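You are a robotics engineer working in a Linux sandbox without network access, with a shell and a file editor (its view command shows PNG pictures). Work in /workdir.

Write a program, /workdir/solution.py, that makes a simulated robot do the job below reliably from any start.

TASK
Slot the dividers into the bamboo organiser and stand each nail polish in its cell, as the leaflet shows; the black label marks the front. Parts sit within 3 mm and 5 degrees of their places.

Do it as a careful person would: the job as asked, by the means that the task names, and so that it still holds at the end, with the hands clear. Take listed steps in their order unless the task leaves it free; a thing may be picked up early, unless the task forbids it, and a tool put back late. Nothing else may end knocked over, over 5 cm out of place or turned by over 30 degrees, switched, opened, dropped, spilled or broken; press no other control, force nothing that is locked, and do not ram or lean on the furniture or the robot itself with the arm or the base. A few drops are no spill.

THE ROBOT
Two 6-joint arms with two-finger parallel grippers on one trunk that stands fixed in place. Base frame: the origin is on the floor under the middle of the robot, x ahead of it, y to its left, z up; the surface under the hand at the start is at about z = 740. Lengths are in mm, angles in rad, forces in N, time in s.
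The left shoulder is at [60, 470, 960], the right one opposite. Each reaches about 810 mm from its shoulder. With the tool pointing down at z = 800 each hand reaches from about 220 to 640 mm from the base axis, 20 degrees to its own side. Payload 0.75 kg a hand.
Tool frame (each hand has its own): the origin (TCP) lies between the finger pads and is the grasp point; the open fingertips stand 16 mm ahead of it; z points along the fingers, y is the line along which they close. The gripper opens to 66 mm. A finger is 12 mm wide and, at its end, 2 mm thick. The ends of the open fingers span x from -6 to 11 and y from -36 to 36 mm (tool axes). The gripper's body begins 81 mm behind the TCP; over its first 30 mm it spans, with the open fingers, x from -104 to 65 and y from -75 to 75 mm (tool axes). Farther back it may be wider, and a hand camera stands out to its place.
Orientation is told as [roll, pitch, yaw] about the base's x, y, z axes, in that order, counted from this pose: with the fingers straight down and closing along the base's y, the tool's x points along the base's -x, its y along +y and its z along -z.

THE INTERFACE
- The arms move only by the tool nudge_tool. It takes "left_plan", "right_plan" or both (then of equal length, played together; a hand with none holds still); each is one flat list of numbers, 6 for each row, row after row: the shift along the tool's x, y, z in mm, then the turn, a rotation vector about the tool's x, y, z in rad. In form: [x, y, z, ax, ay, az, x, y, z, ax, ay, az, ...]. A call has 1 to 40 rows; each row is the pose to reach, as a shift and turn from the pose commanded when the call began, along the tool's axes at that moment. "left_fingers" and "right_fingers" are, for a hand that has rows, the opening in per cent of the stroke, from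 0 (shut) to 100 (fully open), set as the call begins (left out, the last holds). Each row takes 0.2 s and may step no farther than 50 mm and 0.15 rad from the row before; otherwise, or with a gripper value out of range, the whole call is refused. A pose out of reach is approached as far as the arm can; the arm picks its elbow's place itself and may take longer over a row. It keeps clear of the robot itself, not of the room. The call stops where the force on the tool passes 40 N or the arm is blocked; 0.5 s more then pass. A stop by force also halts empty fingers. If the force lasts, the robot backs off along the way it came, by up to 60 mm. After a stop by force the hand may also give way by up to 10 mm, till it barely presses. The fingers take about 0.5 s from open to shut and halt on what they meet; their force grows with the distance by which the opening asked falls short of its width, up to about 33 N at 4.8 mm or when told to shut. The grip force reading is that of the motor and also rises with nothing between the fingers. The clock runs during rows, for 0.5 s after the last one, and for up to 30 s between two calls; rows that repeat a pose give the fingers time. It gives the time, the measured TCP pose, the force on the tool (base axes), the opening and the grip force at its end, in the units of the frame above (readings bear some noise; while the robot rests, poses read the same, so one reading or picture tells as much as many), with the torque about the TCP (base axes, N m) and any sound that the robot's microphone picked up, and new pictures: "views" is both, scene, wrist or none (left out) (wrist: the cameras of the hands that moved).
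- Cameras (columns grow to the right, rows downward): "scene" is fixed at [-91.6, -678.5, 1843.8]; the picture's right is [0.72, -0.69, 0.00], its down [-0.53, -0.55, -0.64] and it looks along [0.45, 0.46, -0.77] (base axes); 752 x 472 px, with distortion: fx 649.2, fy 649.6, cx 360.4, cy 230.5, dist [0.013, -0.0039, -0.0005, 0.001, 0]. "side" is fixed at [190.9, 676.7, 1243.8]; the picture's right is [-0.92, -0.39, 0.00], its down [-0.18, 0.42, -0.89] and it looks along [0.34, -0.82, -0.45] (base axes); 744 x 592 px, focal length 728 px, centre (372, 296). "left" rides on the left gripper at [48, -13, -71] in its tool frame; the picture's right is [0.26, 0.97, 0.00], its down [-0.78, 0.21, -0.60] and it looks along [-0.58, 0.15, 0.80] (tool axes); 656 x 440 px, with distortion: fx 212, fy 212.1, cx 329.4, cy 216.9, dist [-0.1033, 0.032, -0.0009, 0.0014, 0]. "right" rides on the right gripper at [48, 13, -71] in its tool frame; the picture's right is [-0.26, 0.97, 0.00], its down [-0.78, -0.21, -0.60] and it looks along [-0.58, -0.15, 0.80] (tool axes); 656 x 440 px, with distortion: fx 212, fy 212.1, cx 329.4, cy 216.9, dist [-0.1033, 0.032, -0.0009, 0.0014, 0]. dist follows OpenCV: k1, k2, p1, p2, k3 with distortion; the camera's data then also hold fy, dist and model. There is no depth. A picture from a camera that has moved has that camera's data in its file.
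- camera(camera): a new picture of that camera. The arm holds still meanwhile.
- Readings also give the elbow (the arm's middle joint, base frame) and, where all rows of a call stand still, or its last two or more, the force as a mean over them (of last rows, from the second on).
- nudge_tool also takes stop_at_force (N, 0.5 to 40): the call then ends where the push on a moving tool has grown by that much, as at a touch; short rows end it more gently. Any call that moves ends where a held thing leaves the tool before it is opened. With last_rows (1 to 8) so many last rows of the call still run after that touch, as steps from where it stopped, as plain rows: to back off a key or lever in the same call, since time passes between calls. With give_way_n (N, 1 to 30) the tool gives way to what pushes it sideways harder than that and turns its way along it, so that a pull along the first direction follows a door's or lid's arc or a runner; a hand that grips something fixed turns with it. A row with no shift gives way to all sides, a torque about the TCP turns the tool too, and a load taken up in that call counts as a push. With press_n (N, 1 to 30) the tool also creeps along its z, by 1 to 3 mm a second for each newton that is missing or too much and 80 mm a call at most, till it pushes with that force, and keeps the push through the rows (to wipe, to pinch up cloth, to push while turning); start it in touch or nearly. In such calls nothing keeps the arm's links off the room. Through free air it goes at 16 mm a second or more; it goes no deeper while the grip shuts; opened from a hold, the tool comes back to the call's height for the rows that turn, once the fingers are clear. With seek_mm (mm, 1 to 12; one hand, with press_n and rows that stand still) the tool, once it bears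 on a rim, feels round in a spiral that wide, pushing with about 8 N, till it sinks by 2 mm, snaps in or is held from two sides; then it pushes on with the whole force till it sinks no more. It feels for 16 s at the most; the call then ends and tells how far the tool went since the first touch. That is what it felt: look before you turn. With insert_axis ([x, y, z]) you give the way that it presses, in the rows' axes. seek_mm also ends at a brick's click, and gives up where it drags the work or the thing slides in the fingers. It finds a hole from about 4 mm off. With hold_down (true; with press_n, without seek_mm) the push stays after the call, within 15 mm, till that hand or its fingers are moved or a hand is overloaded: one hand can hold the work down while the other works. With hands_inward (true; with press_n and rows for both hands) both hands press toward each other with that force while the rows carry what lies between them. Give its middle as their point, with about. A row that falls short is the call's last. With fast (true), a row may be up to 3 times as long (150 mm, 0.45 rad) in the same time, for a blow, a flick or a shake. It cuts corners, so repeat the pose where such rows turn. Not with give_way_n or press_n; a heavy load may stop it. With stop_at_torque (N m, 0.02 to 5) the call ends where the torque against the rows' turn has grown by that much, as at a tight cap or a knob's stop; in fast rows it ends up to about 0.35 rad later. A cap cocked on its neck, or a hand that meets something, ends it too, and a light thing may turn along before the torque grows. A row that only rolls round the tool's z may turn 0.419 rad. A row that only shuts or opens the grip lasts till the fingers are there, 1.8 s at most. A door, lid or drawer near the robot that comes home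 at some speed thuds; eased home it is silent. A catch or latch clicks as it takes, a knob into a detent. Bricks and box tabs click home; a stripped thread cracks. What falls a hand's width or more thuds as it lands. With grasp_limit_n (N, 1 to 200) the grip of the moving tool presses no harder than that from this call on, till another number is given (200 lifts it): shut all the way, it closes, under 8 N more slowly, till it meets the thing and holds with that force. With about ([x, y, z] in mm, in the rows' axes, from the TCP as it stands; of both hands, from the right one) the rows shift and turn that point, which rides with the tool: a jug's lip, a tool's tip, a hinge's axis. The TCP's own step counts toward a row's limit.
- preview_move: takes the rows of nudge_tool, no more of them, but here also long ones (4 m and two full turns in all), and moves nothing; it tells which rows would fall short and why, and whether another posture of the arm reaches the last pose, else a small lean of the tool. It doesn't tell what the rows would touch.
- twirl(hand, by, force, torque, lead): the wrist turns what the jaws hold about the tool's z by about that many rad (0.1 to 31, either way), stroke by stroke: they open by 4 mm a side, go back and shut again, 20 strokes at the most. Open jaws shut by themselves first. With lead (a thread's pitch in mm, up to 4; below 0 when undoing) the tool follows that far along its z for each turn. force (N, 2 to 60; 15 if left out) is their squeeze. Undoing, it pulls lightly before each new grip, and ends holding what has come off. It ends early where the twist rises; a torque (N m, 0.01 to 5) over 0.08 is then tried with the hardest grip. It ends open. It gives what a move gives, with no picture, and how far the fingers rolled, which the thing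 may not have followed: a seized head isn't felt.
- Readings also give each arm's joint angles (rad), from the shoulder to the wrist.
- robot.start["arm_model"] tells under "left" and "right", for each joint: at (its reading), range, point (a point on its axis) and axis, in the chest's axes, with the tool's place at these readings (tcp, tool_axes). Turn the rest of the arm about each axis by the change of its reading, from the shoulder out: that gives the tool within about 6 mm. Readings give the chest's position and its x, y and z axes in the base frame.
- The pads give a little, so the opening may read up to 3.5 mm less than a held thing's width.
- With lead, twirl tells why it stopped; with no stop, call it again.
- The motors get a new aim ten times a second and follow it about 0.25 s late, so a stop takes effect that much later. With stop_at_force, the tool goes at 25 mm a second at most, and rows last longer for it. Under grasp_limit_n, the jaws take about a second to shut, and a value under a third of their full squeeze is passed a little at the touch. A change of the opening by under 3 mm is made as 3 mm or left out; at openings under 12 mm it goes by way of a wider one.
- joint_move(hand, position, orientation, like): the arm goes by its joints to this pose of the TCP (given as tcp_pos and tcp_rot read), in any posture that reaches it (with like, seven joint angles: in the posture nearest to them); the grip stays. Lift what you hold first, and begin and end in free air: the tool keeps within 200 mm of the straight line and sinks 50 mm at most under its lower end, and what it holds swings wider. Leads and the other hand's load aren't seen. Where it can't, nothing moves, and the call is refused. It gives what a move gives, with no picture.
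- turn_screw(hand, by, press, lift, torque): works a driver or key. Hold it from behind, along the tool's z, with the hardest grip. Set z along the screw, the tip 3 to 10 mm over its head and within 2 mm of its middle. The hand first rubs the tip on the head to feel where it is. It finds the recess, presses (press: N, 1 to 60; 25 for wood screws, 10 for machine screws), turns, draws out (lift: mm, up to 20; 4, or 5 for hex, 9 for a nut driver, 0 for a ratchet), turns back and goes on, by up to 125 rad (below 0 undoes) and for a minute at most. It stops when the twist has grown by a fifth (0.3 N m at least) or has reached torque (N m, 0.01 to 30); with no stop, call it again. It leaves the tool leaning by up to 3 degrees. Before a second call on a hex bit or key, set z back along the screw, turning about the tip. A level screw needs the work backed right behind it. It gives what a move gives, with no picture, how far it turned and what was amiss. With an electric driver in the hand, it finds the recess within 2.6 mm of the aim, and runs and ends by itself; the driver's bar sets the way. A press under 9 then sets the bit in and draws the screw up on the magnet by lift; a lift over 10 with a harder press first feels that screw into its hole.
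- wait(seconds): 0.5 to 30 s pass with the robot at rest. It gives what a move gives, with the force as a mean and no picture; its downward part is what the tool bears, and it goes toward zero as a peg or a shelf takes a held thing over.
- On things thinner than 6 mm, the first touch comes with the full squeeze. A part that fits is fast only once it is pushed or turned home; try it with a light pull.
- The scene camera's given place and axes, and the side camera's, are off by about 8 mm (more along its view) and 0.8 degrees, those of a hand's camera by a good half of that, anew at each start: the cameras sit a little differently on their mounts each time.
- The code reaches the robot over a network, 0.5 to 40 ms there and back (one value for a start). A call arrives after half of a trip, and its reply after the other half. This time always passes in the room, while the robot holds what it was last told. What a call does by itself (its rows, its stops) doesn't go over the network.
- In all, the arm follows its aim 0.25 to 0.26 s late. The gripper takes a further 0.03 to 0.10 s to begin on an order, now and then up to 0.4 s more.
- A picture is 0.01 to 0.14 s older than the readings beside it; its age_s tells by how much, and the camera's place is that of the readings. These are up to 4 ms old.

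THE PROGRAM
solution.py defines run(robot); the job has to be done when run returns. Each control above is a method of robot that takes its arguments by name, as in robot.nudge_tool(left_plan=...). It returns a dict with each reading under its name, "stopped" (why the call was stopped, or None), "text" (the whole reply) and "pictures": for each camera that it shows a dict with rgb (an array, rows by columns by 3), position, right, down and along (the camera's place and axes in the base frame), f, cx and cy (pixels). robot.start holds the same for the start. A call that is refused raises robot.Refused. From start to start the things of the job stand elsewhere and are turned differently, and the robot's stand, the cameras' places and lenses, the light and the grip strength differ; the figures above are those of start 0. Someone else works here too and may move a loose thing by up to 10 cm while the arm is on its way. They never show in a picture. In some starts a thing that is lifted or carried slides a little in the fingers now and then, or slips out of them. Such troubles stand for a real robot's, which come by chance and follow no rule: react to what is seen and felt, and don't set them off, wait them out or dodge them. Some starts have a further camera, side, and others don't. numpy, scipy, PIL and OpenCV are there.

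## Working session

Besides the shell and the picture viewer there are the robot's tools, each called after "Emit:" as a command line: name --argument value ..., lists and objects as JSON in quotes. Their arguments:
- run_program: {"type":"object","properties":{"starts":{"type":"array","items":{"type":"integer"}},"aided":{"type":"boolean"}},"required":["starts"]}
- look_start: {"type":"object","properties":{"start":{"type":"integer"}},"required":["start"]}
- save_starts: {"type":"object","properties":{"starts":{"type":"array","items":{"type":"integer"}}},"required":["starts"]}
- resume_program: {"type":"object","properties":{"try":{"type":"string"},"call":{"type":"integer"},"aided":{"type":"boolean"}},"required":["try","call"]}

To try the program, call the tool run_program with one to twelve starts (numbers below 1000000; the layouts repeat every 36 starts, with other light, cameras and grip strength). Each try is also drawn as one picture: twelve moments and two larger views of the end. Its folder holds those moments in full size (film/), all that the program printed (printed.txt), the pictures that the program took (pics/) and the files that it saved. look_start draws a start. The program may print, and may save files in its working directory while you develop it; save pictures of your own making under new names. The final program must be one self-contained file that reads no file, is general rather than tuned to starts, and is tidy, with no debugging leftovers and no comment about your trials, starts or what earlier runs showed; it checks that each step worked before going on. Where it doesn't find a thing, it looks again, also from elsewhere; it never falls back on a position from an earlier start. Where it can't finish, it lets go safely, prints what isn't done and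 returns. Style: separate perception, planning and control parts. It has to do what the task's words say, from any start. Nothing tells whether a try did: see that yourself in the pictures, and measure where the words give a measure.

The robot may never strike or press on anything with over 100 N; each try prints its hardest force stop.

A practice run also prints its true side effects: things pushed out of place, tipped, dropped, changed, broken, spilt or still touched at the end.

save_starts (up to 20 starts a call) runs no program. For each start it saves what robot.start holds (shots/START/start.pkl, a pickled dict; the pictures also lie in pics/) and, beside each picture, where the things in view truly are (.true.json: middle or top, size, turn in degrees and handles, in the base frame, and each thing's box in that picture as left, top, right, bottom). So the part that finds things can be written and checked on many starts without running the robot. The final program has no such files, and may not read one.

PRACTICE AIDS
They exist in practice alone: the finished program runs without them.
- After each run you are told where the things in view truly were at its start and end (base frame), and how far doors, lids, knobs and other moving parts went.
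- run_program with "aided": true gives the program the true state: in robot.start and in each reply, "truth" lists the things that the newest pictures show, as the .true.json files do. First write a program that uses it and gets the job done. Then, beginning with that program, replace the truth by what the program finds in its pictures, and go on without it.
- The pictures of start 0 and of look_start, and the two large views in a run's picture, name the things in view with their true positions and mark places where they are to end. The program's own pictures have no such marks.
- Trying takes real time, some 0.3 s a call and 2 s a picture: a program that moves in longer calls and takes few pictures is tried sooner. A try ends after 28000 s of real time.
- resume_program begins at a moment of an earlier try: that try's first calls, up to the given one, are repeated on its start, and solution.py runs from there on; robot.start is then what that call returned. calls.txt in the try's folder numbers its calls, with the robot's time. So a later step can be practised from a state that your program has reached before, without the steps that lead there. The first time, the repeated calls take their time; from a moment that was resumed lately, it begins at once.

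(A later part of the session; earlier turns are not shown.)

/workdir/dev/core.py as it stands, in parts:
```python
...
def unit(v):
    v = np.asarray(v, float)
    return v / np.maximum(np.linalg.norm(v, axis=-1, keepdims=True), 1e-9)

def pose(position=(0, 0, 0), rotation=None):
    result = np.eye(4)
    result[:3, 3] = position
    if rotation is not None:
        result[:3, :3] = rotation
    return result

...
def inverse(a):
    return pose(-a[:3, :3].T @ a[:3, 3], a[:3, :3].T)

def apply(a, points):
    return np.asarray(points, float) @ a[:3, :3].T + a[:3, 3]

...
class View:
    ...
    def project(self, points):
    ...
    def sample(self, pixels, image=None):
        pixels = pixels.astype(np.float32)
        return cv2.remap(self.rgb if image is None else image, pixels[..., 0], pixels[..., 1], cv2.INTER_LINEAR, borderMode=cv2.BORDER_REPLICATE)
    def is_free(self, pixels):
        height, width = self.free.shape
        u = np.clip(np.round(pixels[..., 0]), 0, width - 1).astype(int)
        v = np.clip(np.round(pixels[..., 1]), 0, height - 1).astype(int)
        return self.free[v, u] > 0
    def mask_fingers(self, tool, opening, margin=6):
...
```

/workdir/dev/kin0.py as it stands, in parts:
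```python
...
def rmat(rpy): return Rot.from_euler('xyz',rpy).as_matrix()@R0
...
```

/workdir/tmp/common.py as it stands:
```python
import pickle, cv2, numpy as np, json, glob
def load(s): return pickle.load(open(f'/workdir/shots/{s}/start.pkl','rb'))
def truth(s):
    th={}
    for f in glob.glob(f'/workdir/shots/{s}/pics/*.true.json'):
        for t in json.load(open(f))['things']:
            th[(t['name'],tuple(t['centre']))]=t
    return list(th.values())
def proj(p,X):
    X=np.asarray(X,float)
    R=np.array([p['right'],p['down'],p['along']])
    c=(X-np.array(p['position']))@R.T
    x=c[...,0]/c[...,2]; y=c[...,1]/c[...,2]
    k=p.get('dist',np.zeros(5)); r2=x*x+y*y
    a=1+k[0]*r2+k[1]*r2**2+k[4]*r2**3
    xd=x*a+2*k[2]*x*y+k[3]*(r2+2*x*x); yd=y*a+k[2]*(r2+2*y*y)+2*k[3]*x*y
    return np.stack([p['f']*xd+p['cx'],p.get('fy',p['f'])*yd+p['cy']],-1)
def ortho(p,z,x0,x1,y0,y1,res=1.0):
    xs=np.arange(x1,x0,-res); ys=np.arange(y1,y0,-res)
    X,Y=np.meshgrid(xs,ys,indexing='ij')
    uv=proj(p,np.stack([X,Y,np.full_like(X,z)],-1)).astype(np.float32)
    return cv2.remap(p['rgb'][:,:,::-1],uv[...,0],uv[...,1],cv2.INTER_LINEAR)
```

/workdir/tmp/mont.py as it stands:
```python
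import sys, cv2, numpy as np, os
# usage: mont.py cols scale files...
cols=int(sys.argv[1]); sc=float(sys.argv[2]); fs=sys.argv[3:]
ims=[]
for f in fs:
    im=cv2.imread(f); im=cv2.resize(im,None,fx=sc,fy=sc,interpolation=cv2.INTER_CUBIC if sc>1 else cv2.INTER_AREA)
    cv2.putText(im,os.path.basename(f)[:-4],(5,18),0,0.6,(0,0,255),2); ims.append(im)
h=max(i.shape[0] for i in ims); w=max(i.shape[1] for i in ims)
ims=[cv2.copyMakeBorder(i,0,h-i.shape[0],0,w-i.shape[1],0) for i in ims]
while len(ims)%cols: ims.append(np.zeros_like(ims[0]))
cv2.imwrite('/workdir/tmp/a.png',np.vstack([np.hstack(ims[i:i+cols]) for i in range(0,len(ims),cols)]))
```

```bash
cd /workdir; python tmp/t3.py; python tmp/mont.py 2 1.0 runs/004_start0/pics/004_right.png runs/004_start0/pics/025_right.png runs/004_start4/pics/035_right.png runs/004_start30/pics/042_right.png; cat tmp/fing2.py
```

```text
0 right off+mount rms [0.7 0.6 0.5 0.2 0.1 0.1]
0 right +sag rms [0.7 0.6 0.5 0.2 0.1 0.1]
0 right +play rms [0.7 0.6 0.4 0.2 0.1 0.1] [-21.9   0.    7.7  49.4   7.8 -30.5] [-0.6 -5.7  2. ] [-7.3 -9.8 -1.1] [-0.1 -1.4 -0.   6.8] [0.5 0.4 0.6 0.1 0.7 0.8]
0 left off+mount rms [0.5 0.5 0.9 0.1 0.1 0.1]
0 left +sag rms [0.5 0.5 0.8 0.1 0.1 0.1]
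0 left +play rms [0.5 0.5 0.8 0.1 0.1 0.1] [ 22.5  23.7 -10.9 -70.7  21.6 -38.9] [ 2.9  0.  -6. ] [-3.8  4.6  2.8] [-0.4 -2.8  0.7  1.8] [ 0.1 -0.5 -0.3  0.2  0.  -0.9]
30 right off+mount rms [0.5 1.1 0.8 0.5 0.1 0.1]
30 right +sag rms [0.5 1.1 0.8 0.5 0.1 0.1]
30 right +play rms [0.5 1.1 0.8 0.4 0.1 0.1] [ 0.7  4.8  1.4 -5.8 14.5 -5.6] [-2.4 -1.9  6.7] [-11.8  -2.2  -0. ] [ 0.5 -3.8  1.9  5. ] [-1.7 -0.2 -0.9 -2.1 -1.4 -0.9]
30 left off+mount rms [0.6 0.7 0.8 0.2 0.1 0.1]
30 left +sag rms [0.6 0.6 0.6 0.2 0.1 0.1]
30 left +play rms [0.6 0.6 0.6 0.2 0.1 0.1] [-4.1 18.7 -6.3  0.1 20.6 37.7] [ -1.9   1.2 -15.5] [ 1.7  0.4 -2.9] [-1.  -1.6  0.1  2.1] [-0.4  0.  -0.4  0.6 -0.3 -0.5]
4 right off+mount rms [0.6 1.  0.8 0.2 0.1 0.1]
4 right +sag rms [0.5 1.  0.5 0.2 0.1 0.1]
4 right +play rms [0.5 0.9 0.4 0.2 0.2 0.1] [-16.9  19.4   6.3  25.6  26.1 -82.8] [ 3.6 -0.9 -1.2] [ 2.3 -1.  -5.7] [-1.  -4.  -2.9  0.5] [-0.9  0.3 -0.4  0.1 -0.9 -0.1]
4 left off+mount rms [0.6 0.5 0.7 0.2 0.2 0.1]
4 left +sag rms [0.6 0.5 0.7 0.2 0.2 0.1]
4 left +play rms [0.6 0.5 0.7 0.1 0.2 0.1] [ 13.7  -0.5  11.5 -38.1 -17.5  -6.7] [ 4.4  0.8 -0.9] [-8.9 -7.2  0.3] [ 0.3 -1.3 -2.1  4.8] [ 0.2 -0.5  0.7  0.6  0.9  0.8]
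11 right off+mount rms [1.7 1.4 1.5 0.3 0.4 0.2]
11 right +sag rms [1.7 1.4 1.4 0.4 0.3 0.2]
11 right +play rms [1.7 1.3 1.4 0.3 0.3 0.2] [-23.3  14.5  -3.2  47.8  18.6  10.4] [ 3.7  4.2 -5. ] [ 0.4 -3.  -0.1] [-1.  -0.   0.4  6. ] [-0.5 -0.5 -0.6 -0.5 -0.8  0.1]
11 left off+mount rms [0.6 0.6 0.8 0.2 0.2 0.1]
11 left +sag rms [0.5 0.7 0.7 0.2 0.2 0.1]
11 left +play rms [0.5 0.6 0.7 0.2 0.2 0.1] [-0.1 -8.6 -2.3  0.1 -2.3 51.2] [-4.9  1.   6.2] [-7.3  1.2 -3.8] [0.9 1.5 3.4 0.6] [ 0.1 -0.1  0.2  0.3  0.3  0.5]
import sys; sys.path.insert(0,'dev'); sys.path.insert(0,'tmp')
from kin0 import *
from common import proj
import cv2
st,L=pickle.load(open(f'runs/004_start0/log.pkl','rb'))
side='right'
by={}
for sd,p,R,o in L:
    if sd==side and o['pictures']:
        w=o[side+'_gripper_width']; by.setdefault(w,[]).append(o['pictures'][side]['rgb'])
p=dict(st['pictures'][side]); R=rmat(st[side+'_tcp_rot'])
C=R.T@(p['position']-st[side+'_tcp_pos'])
for k in('right','down','along'): p[k]=R.T@p[k]
p['position']=np.zeros(3)
# rows: angle in the xz plane from +z toward -x ; columns: y / radial distance
ang=np.radians(np.arange(18,80,0.125)); t=np.arange(-1.5,1.1,0.002)
A,T=np.meshgrid(ang,t,indexing='ij')
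uv=proj(p,np.stack([-np.sin(A),T,np.cos(A)],-1)).astype(np.float32)
out=[]
for w in (0.0,26.0,66.0):
    m=np.mean([(i/255.)**.6 for i in by[w]],0).astype(np.float32)*255
    im=cv2.remap(m,uv[...,0],uv[...,1],cv2.INTER_CUBIC)[:,:,::-1].clip(0,255).astype(np.uint8).copy()
    for x in range(0,im.shape[1],100): cv2.line(im,(x,0),(x,8),(0,0,255)); cv2.putText(im,str(x),(x,20),0,0.4,(0,0,255))
    for y in range(0,im.shape[0],50): cv2.line(im,(0,y),(8,y),(0,0,255)); cv2.putText(im,str(y),(10,y),0,0.4,(0,0,255))
    out.append(im)
    g=cv2.remap(m,uv[...,0],uv[...,1],cv2.INTER_CUBIC).mean(2)
    np.save(f'tmp/rect{int(w)}.npy',g)
cv2.imwrite('tmp/a.png',np.vstack(out)); print(C)[ WARN:0@0.046] global loadsave.cpp:275 findDecoder imread_('runs/004_start30/pics/042_right.png'): can't open/read file: check file path/integrity
Traceback (most recent call last):
  File "/workdir/tmp/mont.py", line 6, in <module>
    im=cv2.imread(f); im=cv2.resize(im,None,fx=sc,fy=sc,interpolation=cv2.INTER_CUBIC if sc>1 else cv2.INTER_AREA)
                         ~~~~~~~~~~^^^^^^^^^^^^^^^^^^^^^^^^^^^^^^^^^^^^^^^^^^^^^^^^^^^^^^^^^^^^^^^^^^^^^^^^^^^^^^^
cv2.error: OpenCV(4.12.0) /io/opencv/modules/imgproc/src/resize.cpp:4208: error: (-215:Assertion failed) !ssize.empty() in function 'resize'
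```

View /workdir/tmp/a.png

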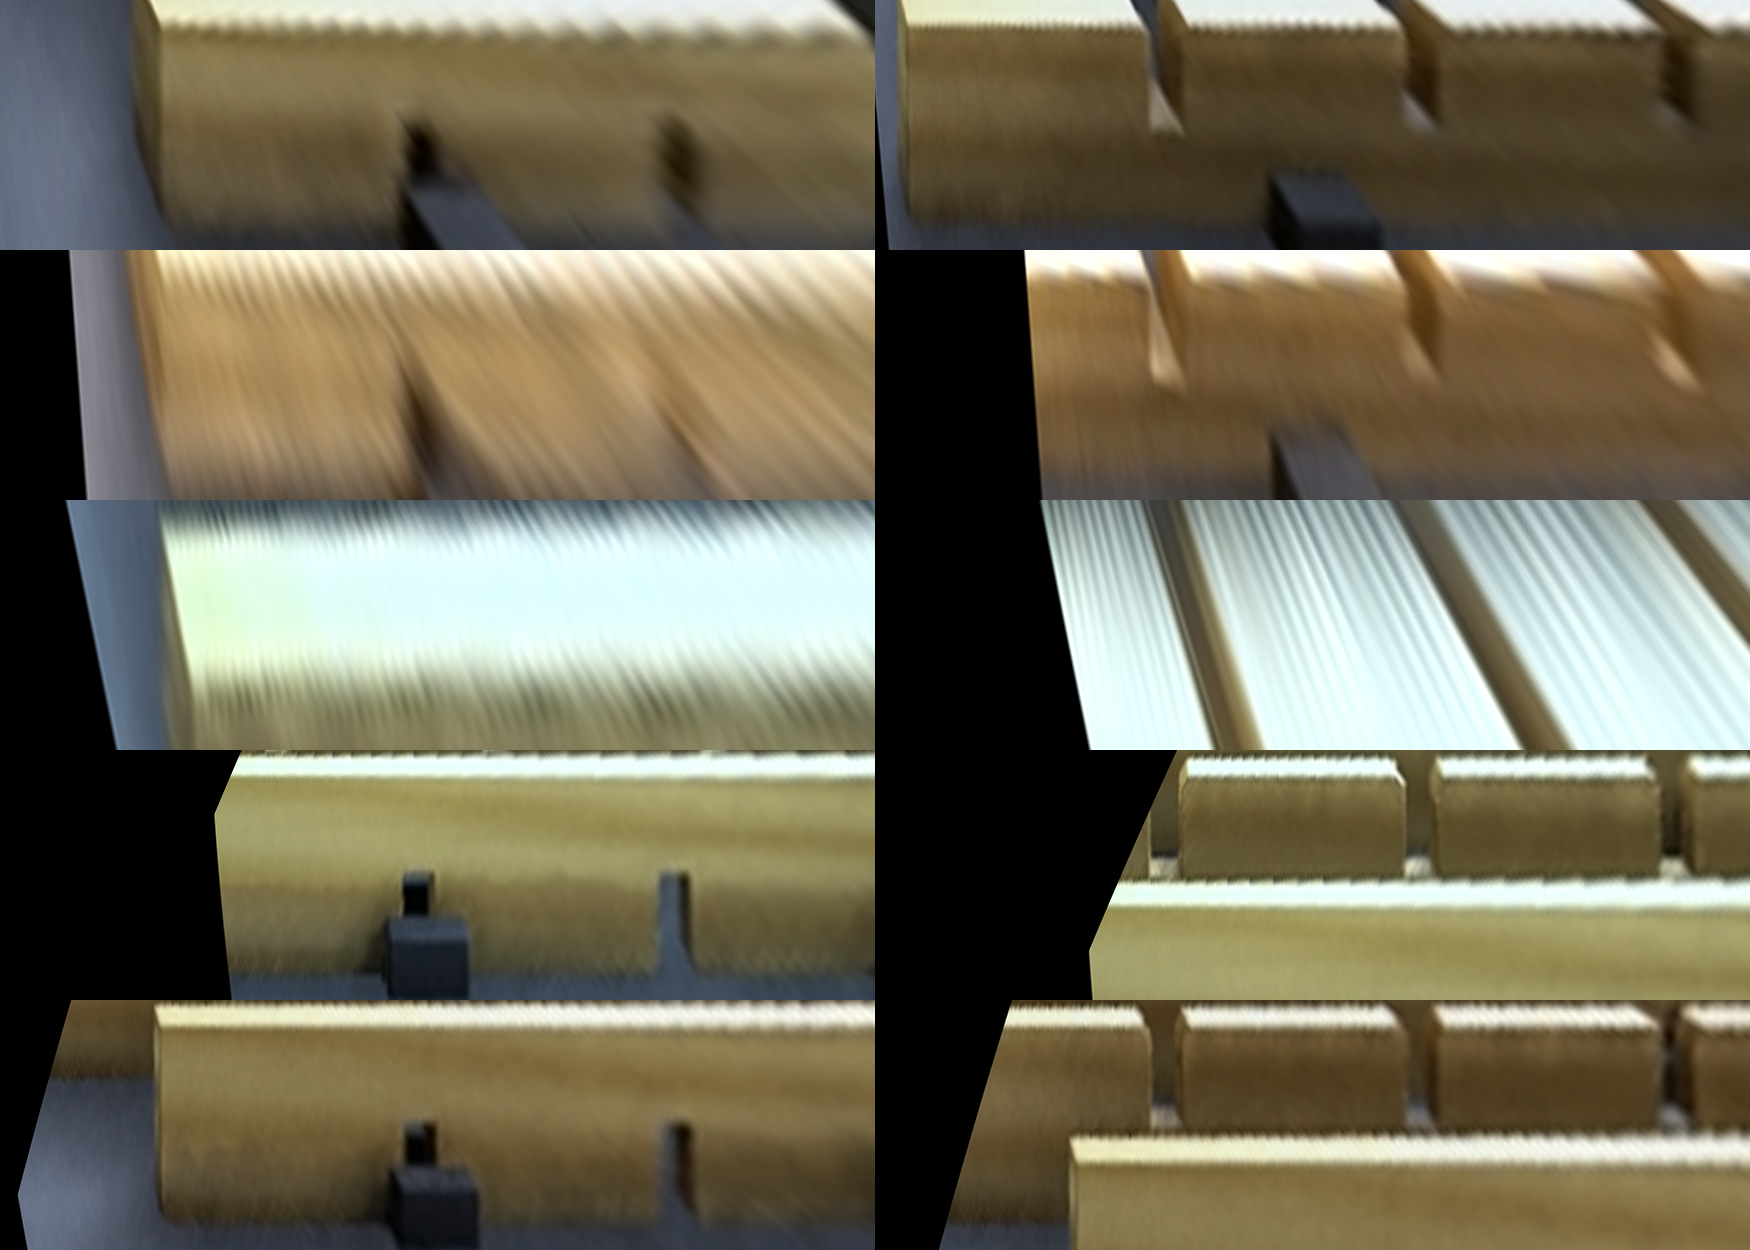

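```bash
cd /workdir; ls runs/004_start30/pics | grep png | tr '\n' ' '; python - <<'E'
import pickle,cv2,numpy as np
ims=[]
for s,ks in ((0,(0,10)),(4,(14,20)),(30,(3,18))):
    st,L=pickle.load(open(f'runs/004_start{s}/log.pkl','rb'))
    P=[o['pictures'][sd]['rgb'] for sd,p,R,o in L if o['pictures']]
    ims.append(np.hstack([P[k][:,:,::-1] for k in ks]))
cv2.imwrite('tmp/a.png',np.vstack(ims))
E
```

```text
000_left.png 000_right.png 000_scene.png 000_side.png 004_right.png 005_right.png 008_right.png 010_right.png 012_right.png 013_right.png 015_right.png 016_right.png 018_right.png 020_right.png 023_right.png 026_right.png 029_right.png 032_right.png 033_right.png 035_right.png 036_right.png 039_right.png 041_right.png 043_right.png 045_right.png 048_right.png 093_left.png 095_left.png 098_left.png 101_left.png 105_left.png 108_left.png 110_left.png 112_left.png 114_left.png 116_left.png 118_left.png 119_left.png 120_left.png 123_left.png 125_left.png 126_left.png 128_left.png 130_left.png 133_left.png 136_left.png 138_left.png 140_left.png 
```

View /workdir/tmp/a.png

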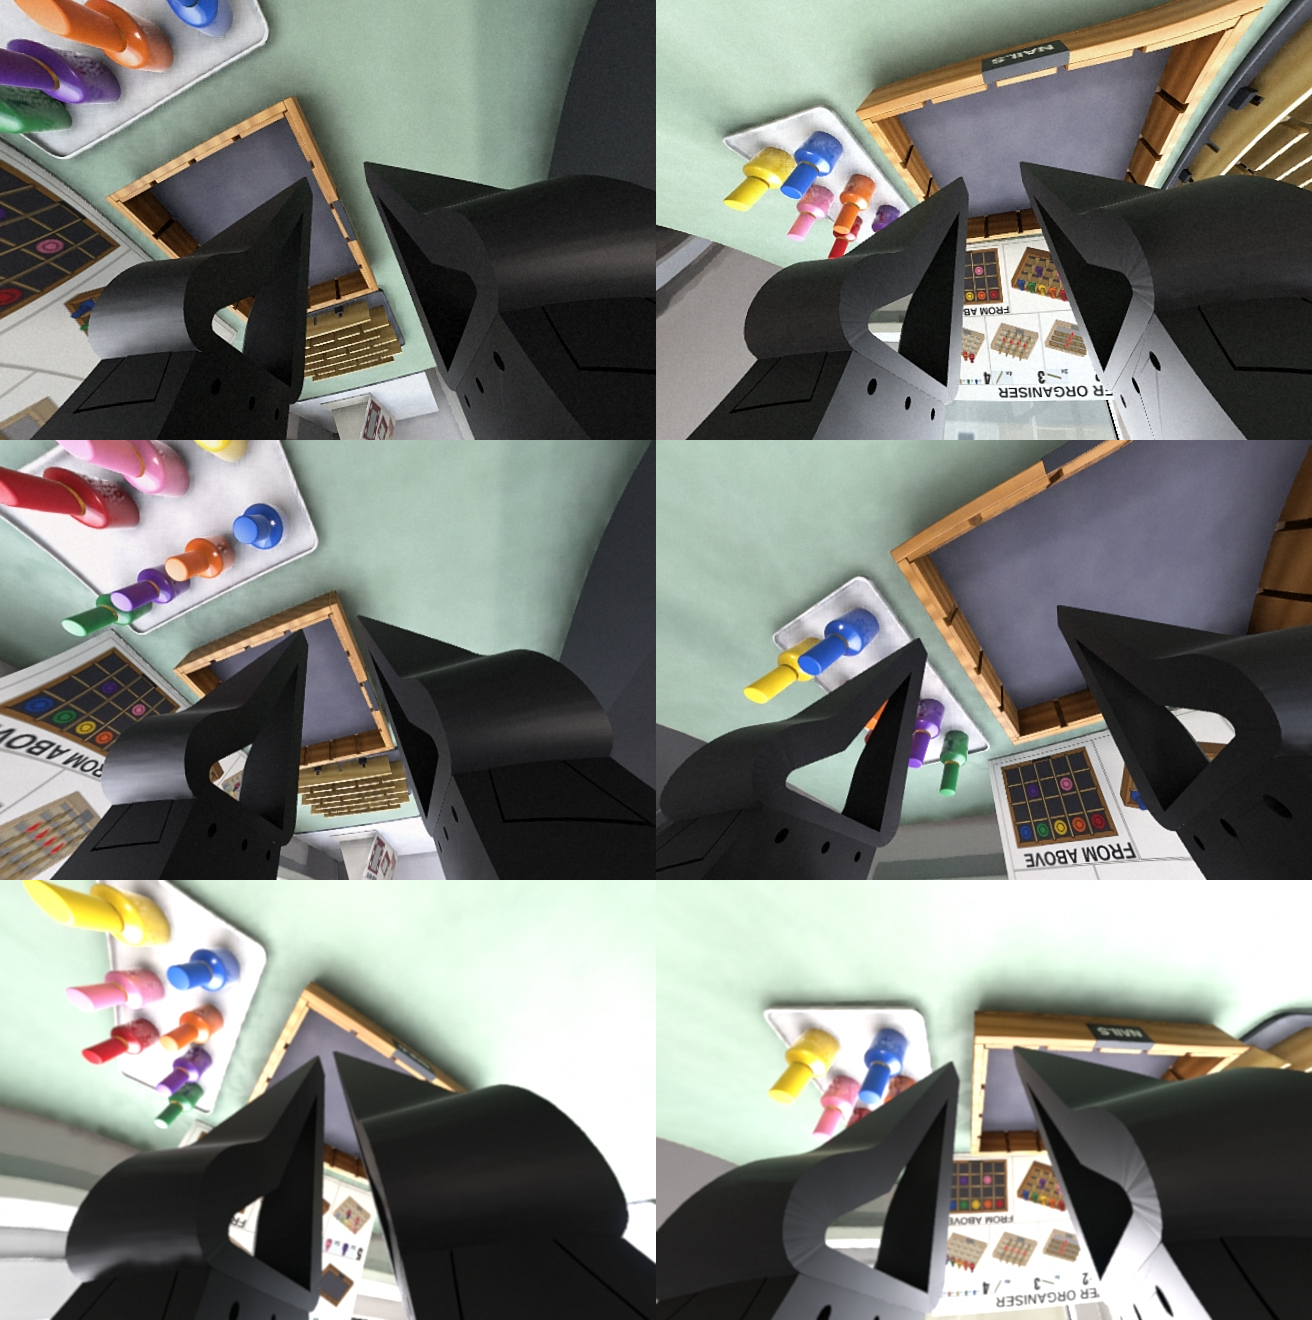

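```bash
cd /workdir; cat > tmp/bot.py <<'E'
import sys; sys.path.insert(0,'dev')
from core import *
import pickle
res=pickle.load(open('tmp/fits2.pkl','rb'))
out=[]
B={'blue':(-76,-223),'orange':(-12,-223),'purple':(52,-223),'green':(116,-223),'yellow':(-76,-297),'pink':(-12,-297),'red':(52,-297)}
c=[]
for s,oy in ((0,-140),(4,-40),(11,10),(30,60)):
    st,L=pickle.load(open(f'runs/004_start{s}/log.pkl','rb'))
    for s1,i,sd,share,count,T,cov in res:
        if s1!=s: continue
        v=View(L[i][3]['pictures'][sd]); eye=inverse(T)[:3,3]
        for n,(x,y) in B.items():
            p=np.array([x,y,5.]); d=p+Z*40-eye; el=np.degrees(np.arctan2(-d[2],np.hypot(d[0],d[1])))
            px=v.project(apply(T,[p,p+Z*78]))
            if (px[:,1]<170).all() and (px>5).all() and (px[:,0]<650).all() and n in('blue','yellow'):
                c.append((el+np.linalg.norm(d)/10,s,i,sd,n,el,np.linalg.norm(d),T,p,eye,v))
c.sort(key=lambda a:a[0])
for k in c[:8]:
    _,s,i,sd,n,el,dist,T,p,eye,v=k; print(s,i,sd,n,el,dist)
    u=unit(np.cross(Z,p-eye)); a,b=np.meshgrid(np.arange(-30,30,.2),np.arange(90,-15,-.2))
    im=v.sample(v.project(apply(T,p+a[...,None]*u+b[...,None]*Z)))[:,:,::-1].astype(np.uint8).copy()
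    for z in range(0,90,10): cv2.line(im,(0,int((90-z)*5)),(20,int((90-z)*5)),(0,0,255)); cv2.line(im,(280,int((90-z)*5)),(300,int((90-z)*5)),(0,0,255))
    for r in (-18,-8,8,18): cv2.line(im,(150+r*5,0),(150+r*5,40),(0,0,255));cv2.line(im,(150+r*5,490),(150+r*5,525),(0,0,255))
    out.append(im)
cv2.imwrite('tmp/a.png',np.vstack([np.hstack(out[:4]),np.hstack(out[4:8])]))
E
python tmp/bot.py
```

```text
11 14 right blue 40.31785538980083 202.8038997838495
30 72 left blue 30.551974587333696 300.94140079335074
11 6 right blue 39.91004772094509 225.7764694187367
30 93 left blue 35.794578304709354 317.2317283638956
30 2 right blue 47.34103830829461 204.7744001635571
11 3 right blue 48.66883997665108 197.43078355760215
4 29 right blue 43.12920035796067 263.9712665055684
11 27 right blue 41.27188074985301 286.56580277978094
```

View /workdir/tmp/a.png

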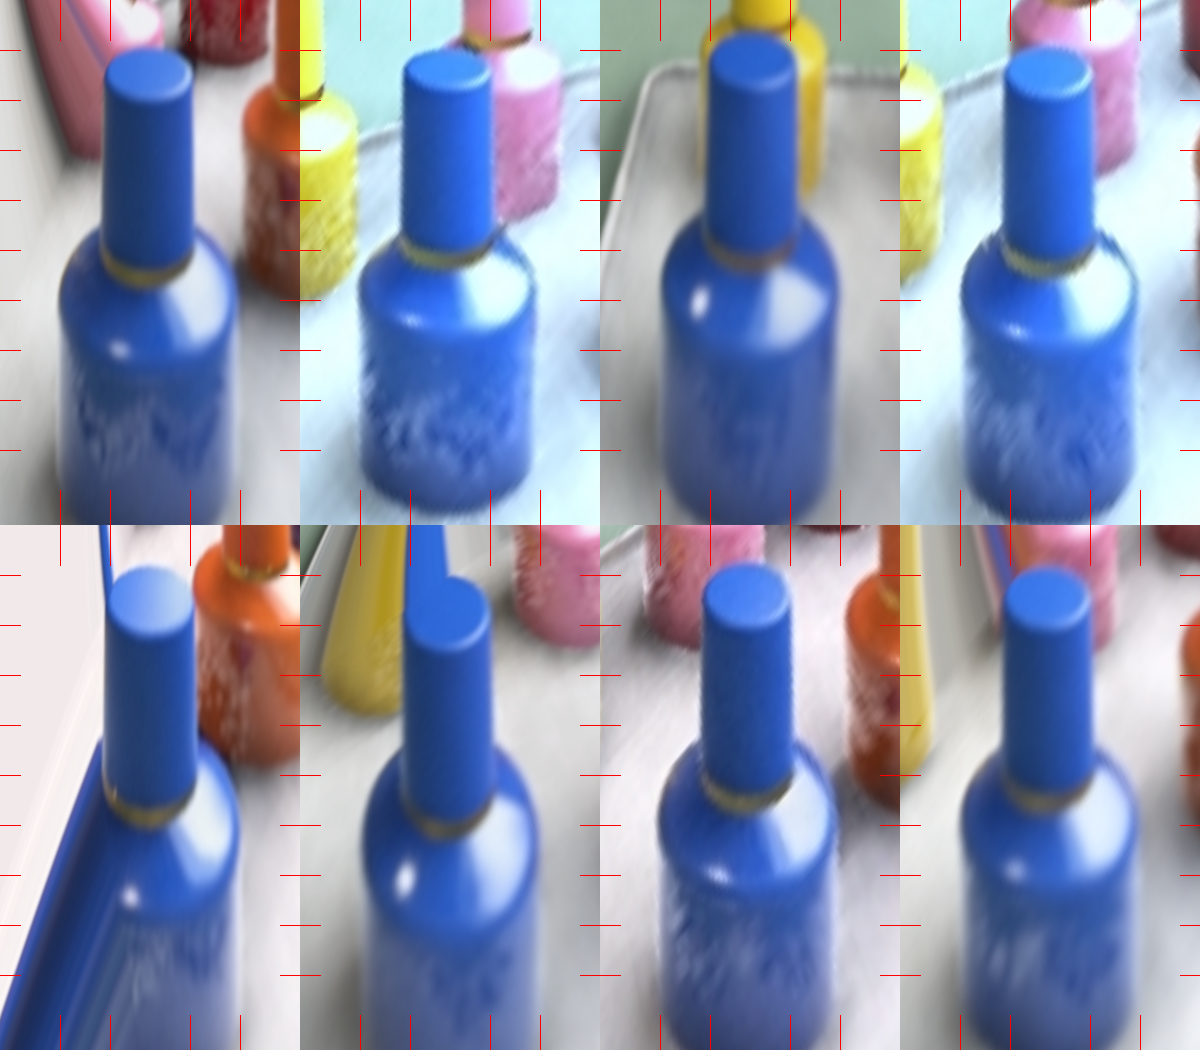

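```bash
cd /workdir; cat > tmp/col.py <<'E'
import sys; sys.path.insert(0,'dev'); sys.path.insert(0,'tmp')
from core import *
import pickle
from common import load,truth,proj
np.set_printoptions(precision=2,suppress=True,linewidth=200)
res=pickle.load(open('tmp/fits2.pkl','rb'))
B={'blue':(-76,-223),'orange':(-12,-223),'purple':(52,-223),'green':(116,-223),'yellow':(-76,-297),'pink':(-12,-297),'red':(52,-297)}
from kin0 import rmat
for s,oy in ((0,-140),(4,-40),(11,10),(30,60)):
    st,L=pickle.load(open(f'runs/004_start{s}/log.pkl','rb'))
    for side in ('left','right'):
      acc={}
      for s1,i,sd,share,count,T,cov in res:
        if s1!=s or sd!=side: continue
        o=L[i][3]; v=View(o['pictures'][sd]); tool=pose(o[side+'_tcp_pos'],rmat(o[side+'_tcp_rot'])); v.mask_fingers(inverse(v.told)@tool,o[side+'_gripper_width'],20)
        pts={n:[[x,y,5+z] for z in (55,60,65,70,75)] for n,(x,y) in B.items()}
        pts['rim']=[[-107,y,46] for y in (-100,-60,60,100)]; pts['table']=[[-160,y,0] for y in(-100,0,100)]; pts['floor']=[[0,0,6],[30,30,6]]; pts['tray']=[[116,-297,5],[-44,-260,5]]
        for n,p in pts.items():
            c=apply(T,p); px=v.project(c); ok=v.is_free(px)&(c[:,2]>0)
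            if ok.all(): acc.setdefault(n,[]).append(np.median(v.sample(px[None])[0],0))
      line=''
      for n,c in acc.items():
        h=cv2.cvtColor(np.median(c,0).astype(np.float32)[None,None]/255,cv2.COLOR_RGB2HSV)[0,0]
        acc[n]=h
      print(s,side,' | '.join('%s %3d %.2f %.2f'%(n[:3],*acc[n]) for n in ('red','orange','yellow','green','blue','purple','pink','rim','table','floor','tray') if n in acc))
ims=[cv2.resize(load(s)['pictures']['scene']['rgb'][:,:,::-1],(300,200),interpolation=cv2.INTER_AREA) for s in range(36)]
cv2.imwrite('tmp/a.png',np.vstack([np.hstack(ims[i:i+6]) for i in range(0,36,6)]))
E
python tmp/col.py
```

```text
0 left red 357 0.81 0.72 | ora  22 0.82 0.95 | yel  53 0.70 0.99 | gre 134 0.58 0.55 | blu 221 0.73 0.82 | pur 272 0.62 0.54 | pin 329 0.34 0.98 | rim  33 0.42 0.96 | tab 109 0.09 0.86 | flo 254 0.11 0.59 | tra 324 0.01 0.99
0 right red 356 0.78 0.60 | ora  24 0.81 0.94 | yel  55 0.70 0.95 | gre 136 0.51 0.38 | blu 220 0.73 0.86 | pur 275 0.60 0.52 | pin 321 0.28 0.96 | rim  37 0.47 0.92 | tab 128 0.09 0.84 | flo 235 0.12 0.60 | tra 221 0.01 0.94
4 left red 355 0.81 0.65 | ora  22 0.79 0.85 | yel  65 0.29 0.68 | gre 141 0.64 0.48 | blu 222 0.78 0.82 | pur 264 0.65 0.60 | pin 315 0.34 0.87 | rim  33 0.51 0.81 | tab 170 0.16 0.77 | flo 228 0.23 0.55 | tra 211 0.09 0.90
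4 right red 356 0.79 0.65 | ora  26 0.61 0.90 | yel  49 0.81 0.83 | gre 138 0.50 0.33 | blu 221 0.75 0.59 | pur 277 0.60 0.42 | pin 336 0.42 0.81 | rim  29 0.48 0.86 | tab 146 0.12 0.75 | flo 243 0.16 0.50 | tra 304 0.02 0.92
11 left red 356 0.82 0.71 | ora  22 0.81 0.82 | yel  52 0.81 0.91 | gre 136 0.60 0.52 | blu 220 0.75 0.66 | pur 270 0.63 0.57 | pin 335 0.39 0.91 | rim  34 0.39 0.95 | tab 142 0.15 0.86 | flo 225 0.16 0.56 | tra 218 0.18 0.94
11 right red 357 0.81 0.57 | ora  20 0.82 0.72 | yel  50 0.82 0.85 | gre 133 0.58 0.39 | blu 220 0.74 0.60 | pur 282 0.57 0.37 | pin 336 0.42 0.83 | rim  32 0.54 0.79 | tab 134 0.14 0.76 | flo 232 0.14 0.48 | tra 220 0.28 0.78
30 left red 353 0.77 0.72 | ora  23 0.74 0.80 | yel  73 0.44 0.57 | gre 145 0.64 0.54 | blu 220 0.79 0.85 | pur 259 0.66 0.68 | pin 312 0.31 0.86 | rim  42 0.47 0.84 | tab 175 0.24 0.92 | flo 218 0.31 0.64 | tra 204 0.14 0.76
30 right red 356 0.69 0.90 | ora  29 0.64 0.99 | yel  59 0.71 1.00 | gre 138 0.53 0.43 | blu 213 0.70 1.00 | pur 277 0.58 0.62 | pin 329 0.35 0.99 | rim  41 0.38 1.00 | tab 127 0.10 0.95 | flo 246 0.12 0.62 | tra 223 0.23 1.00
```

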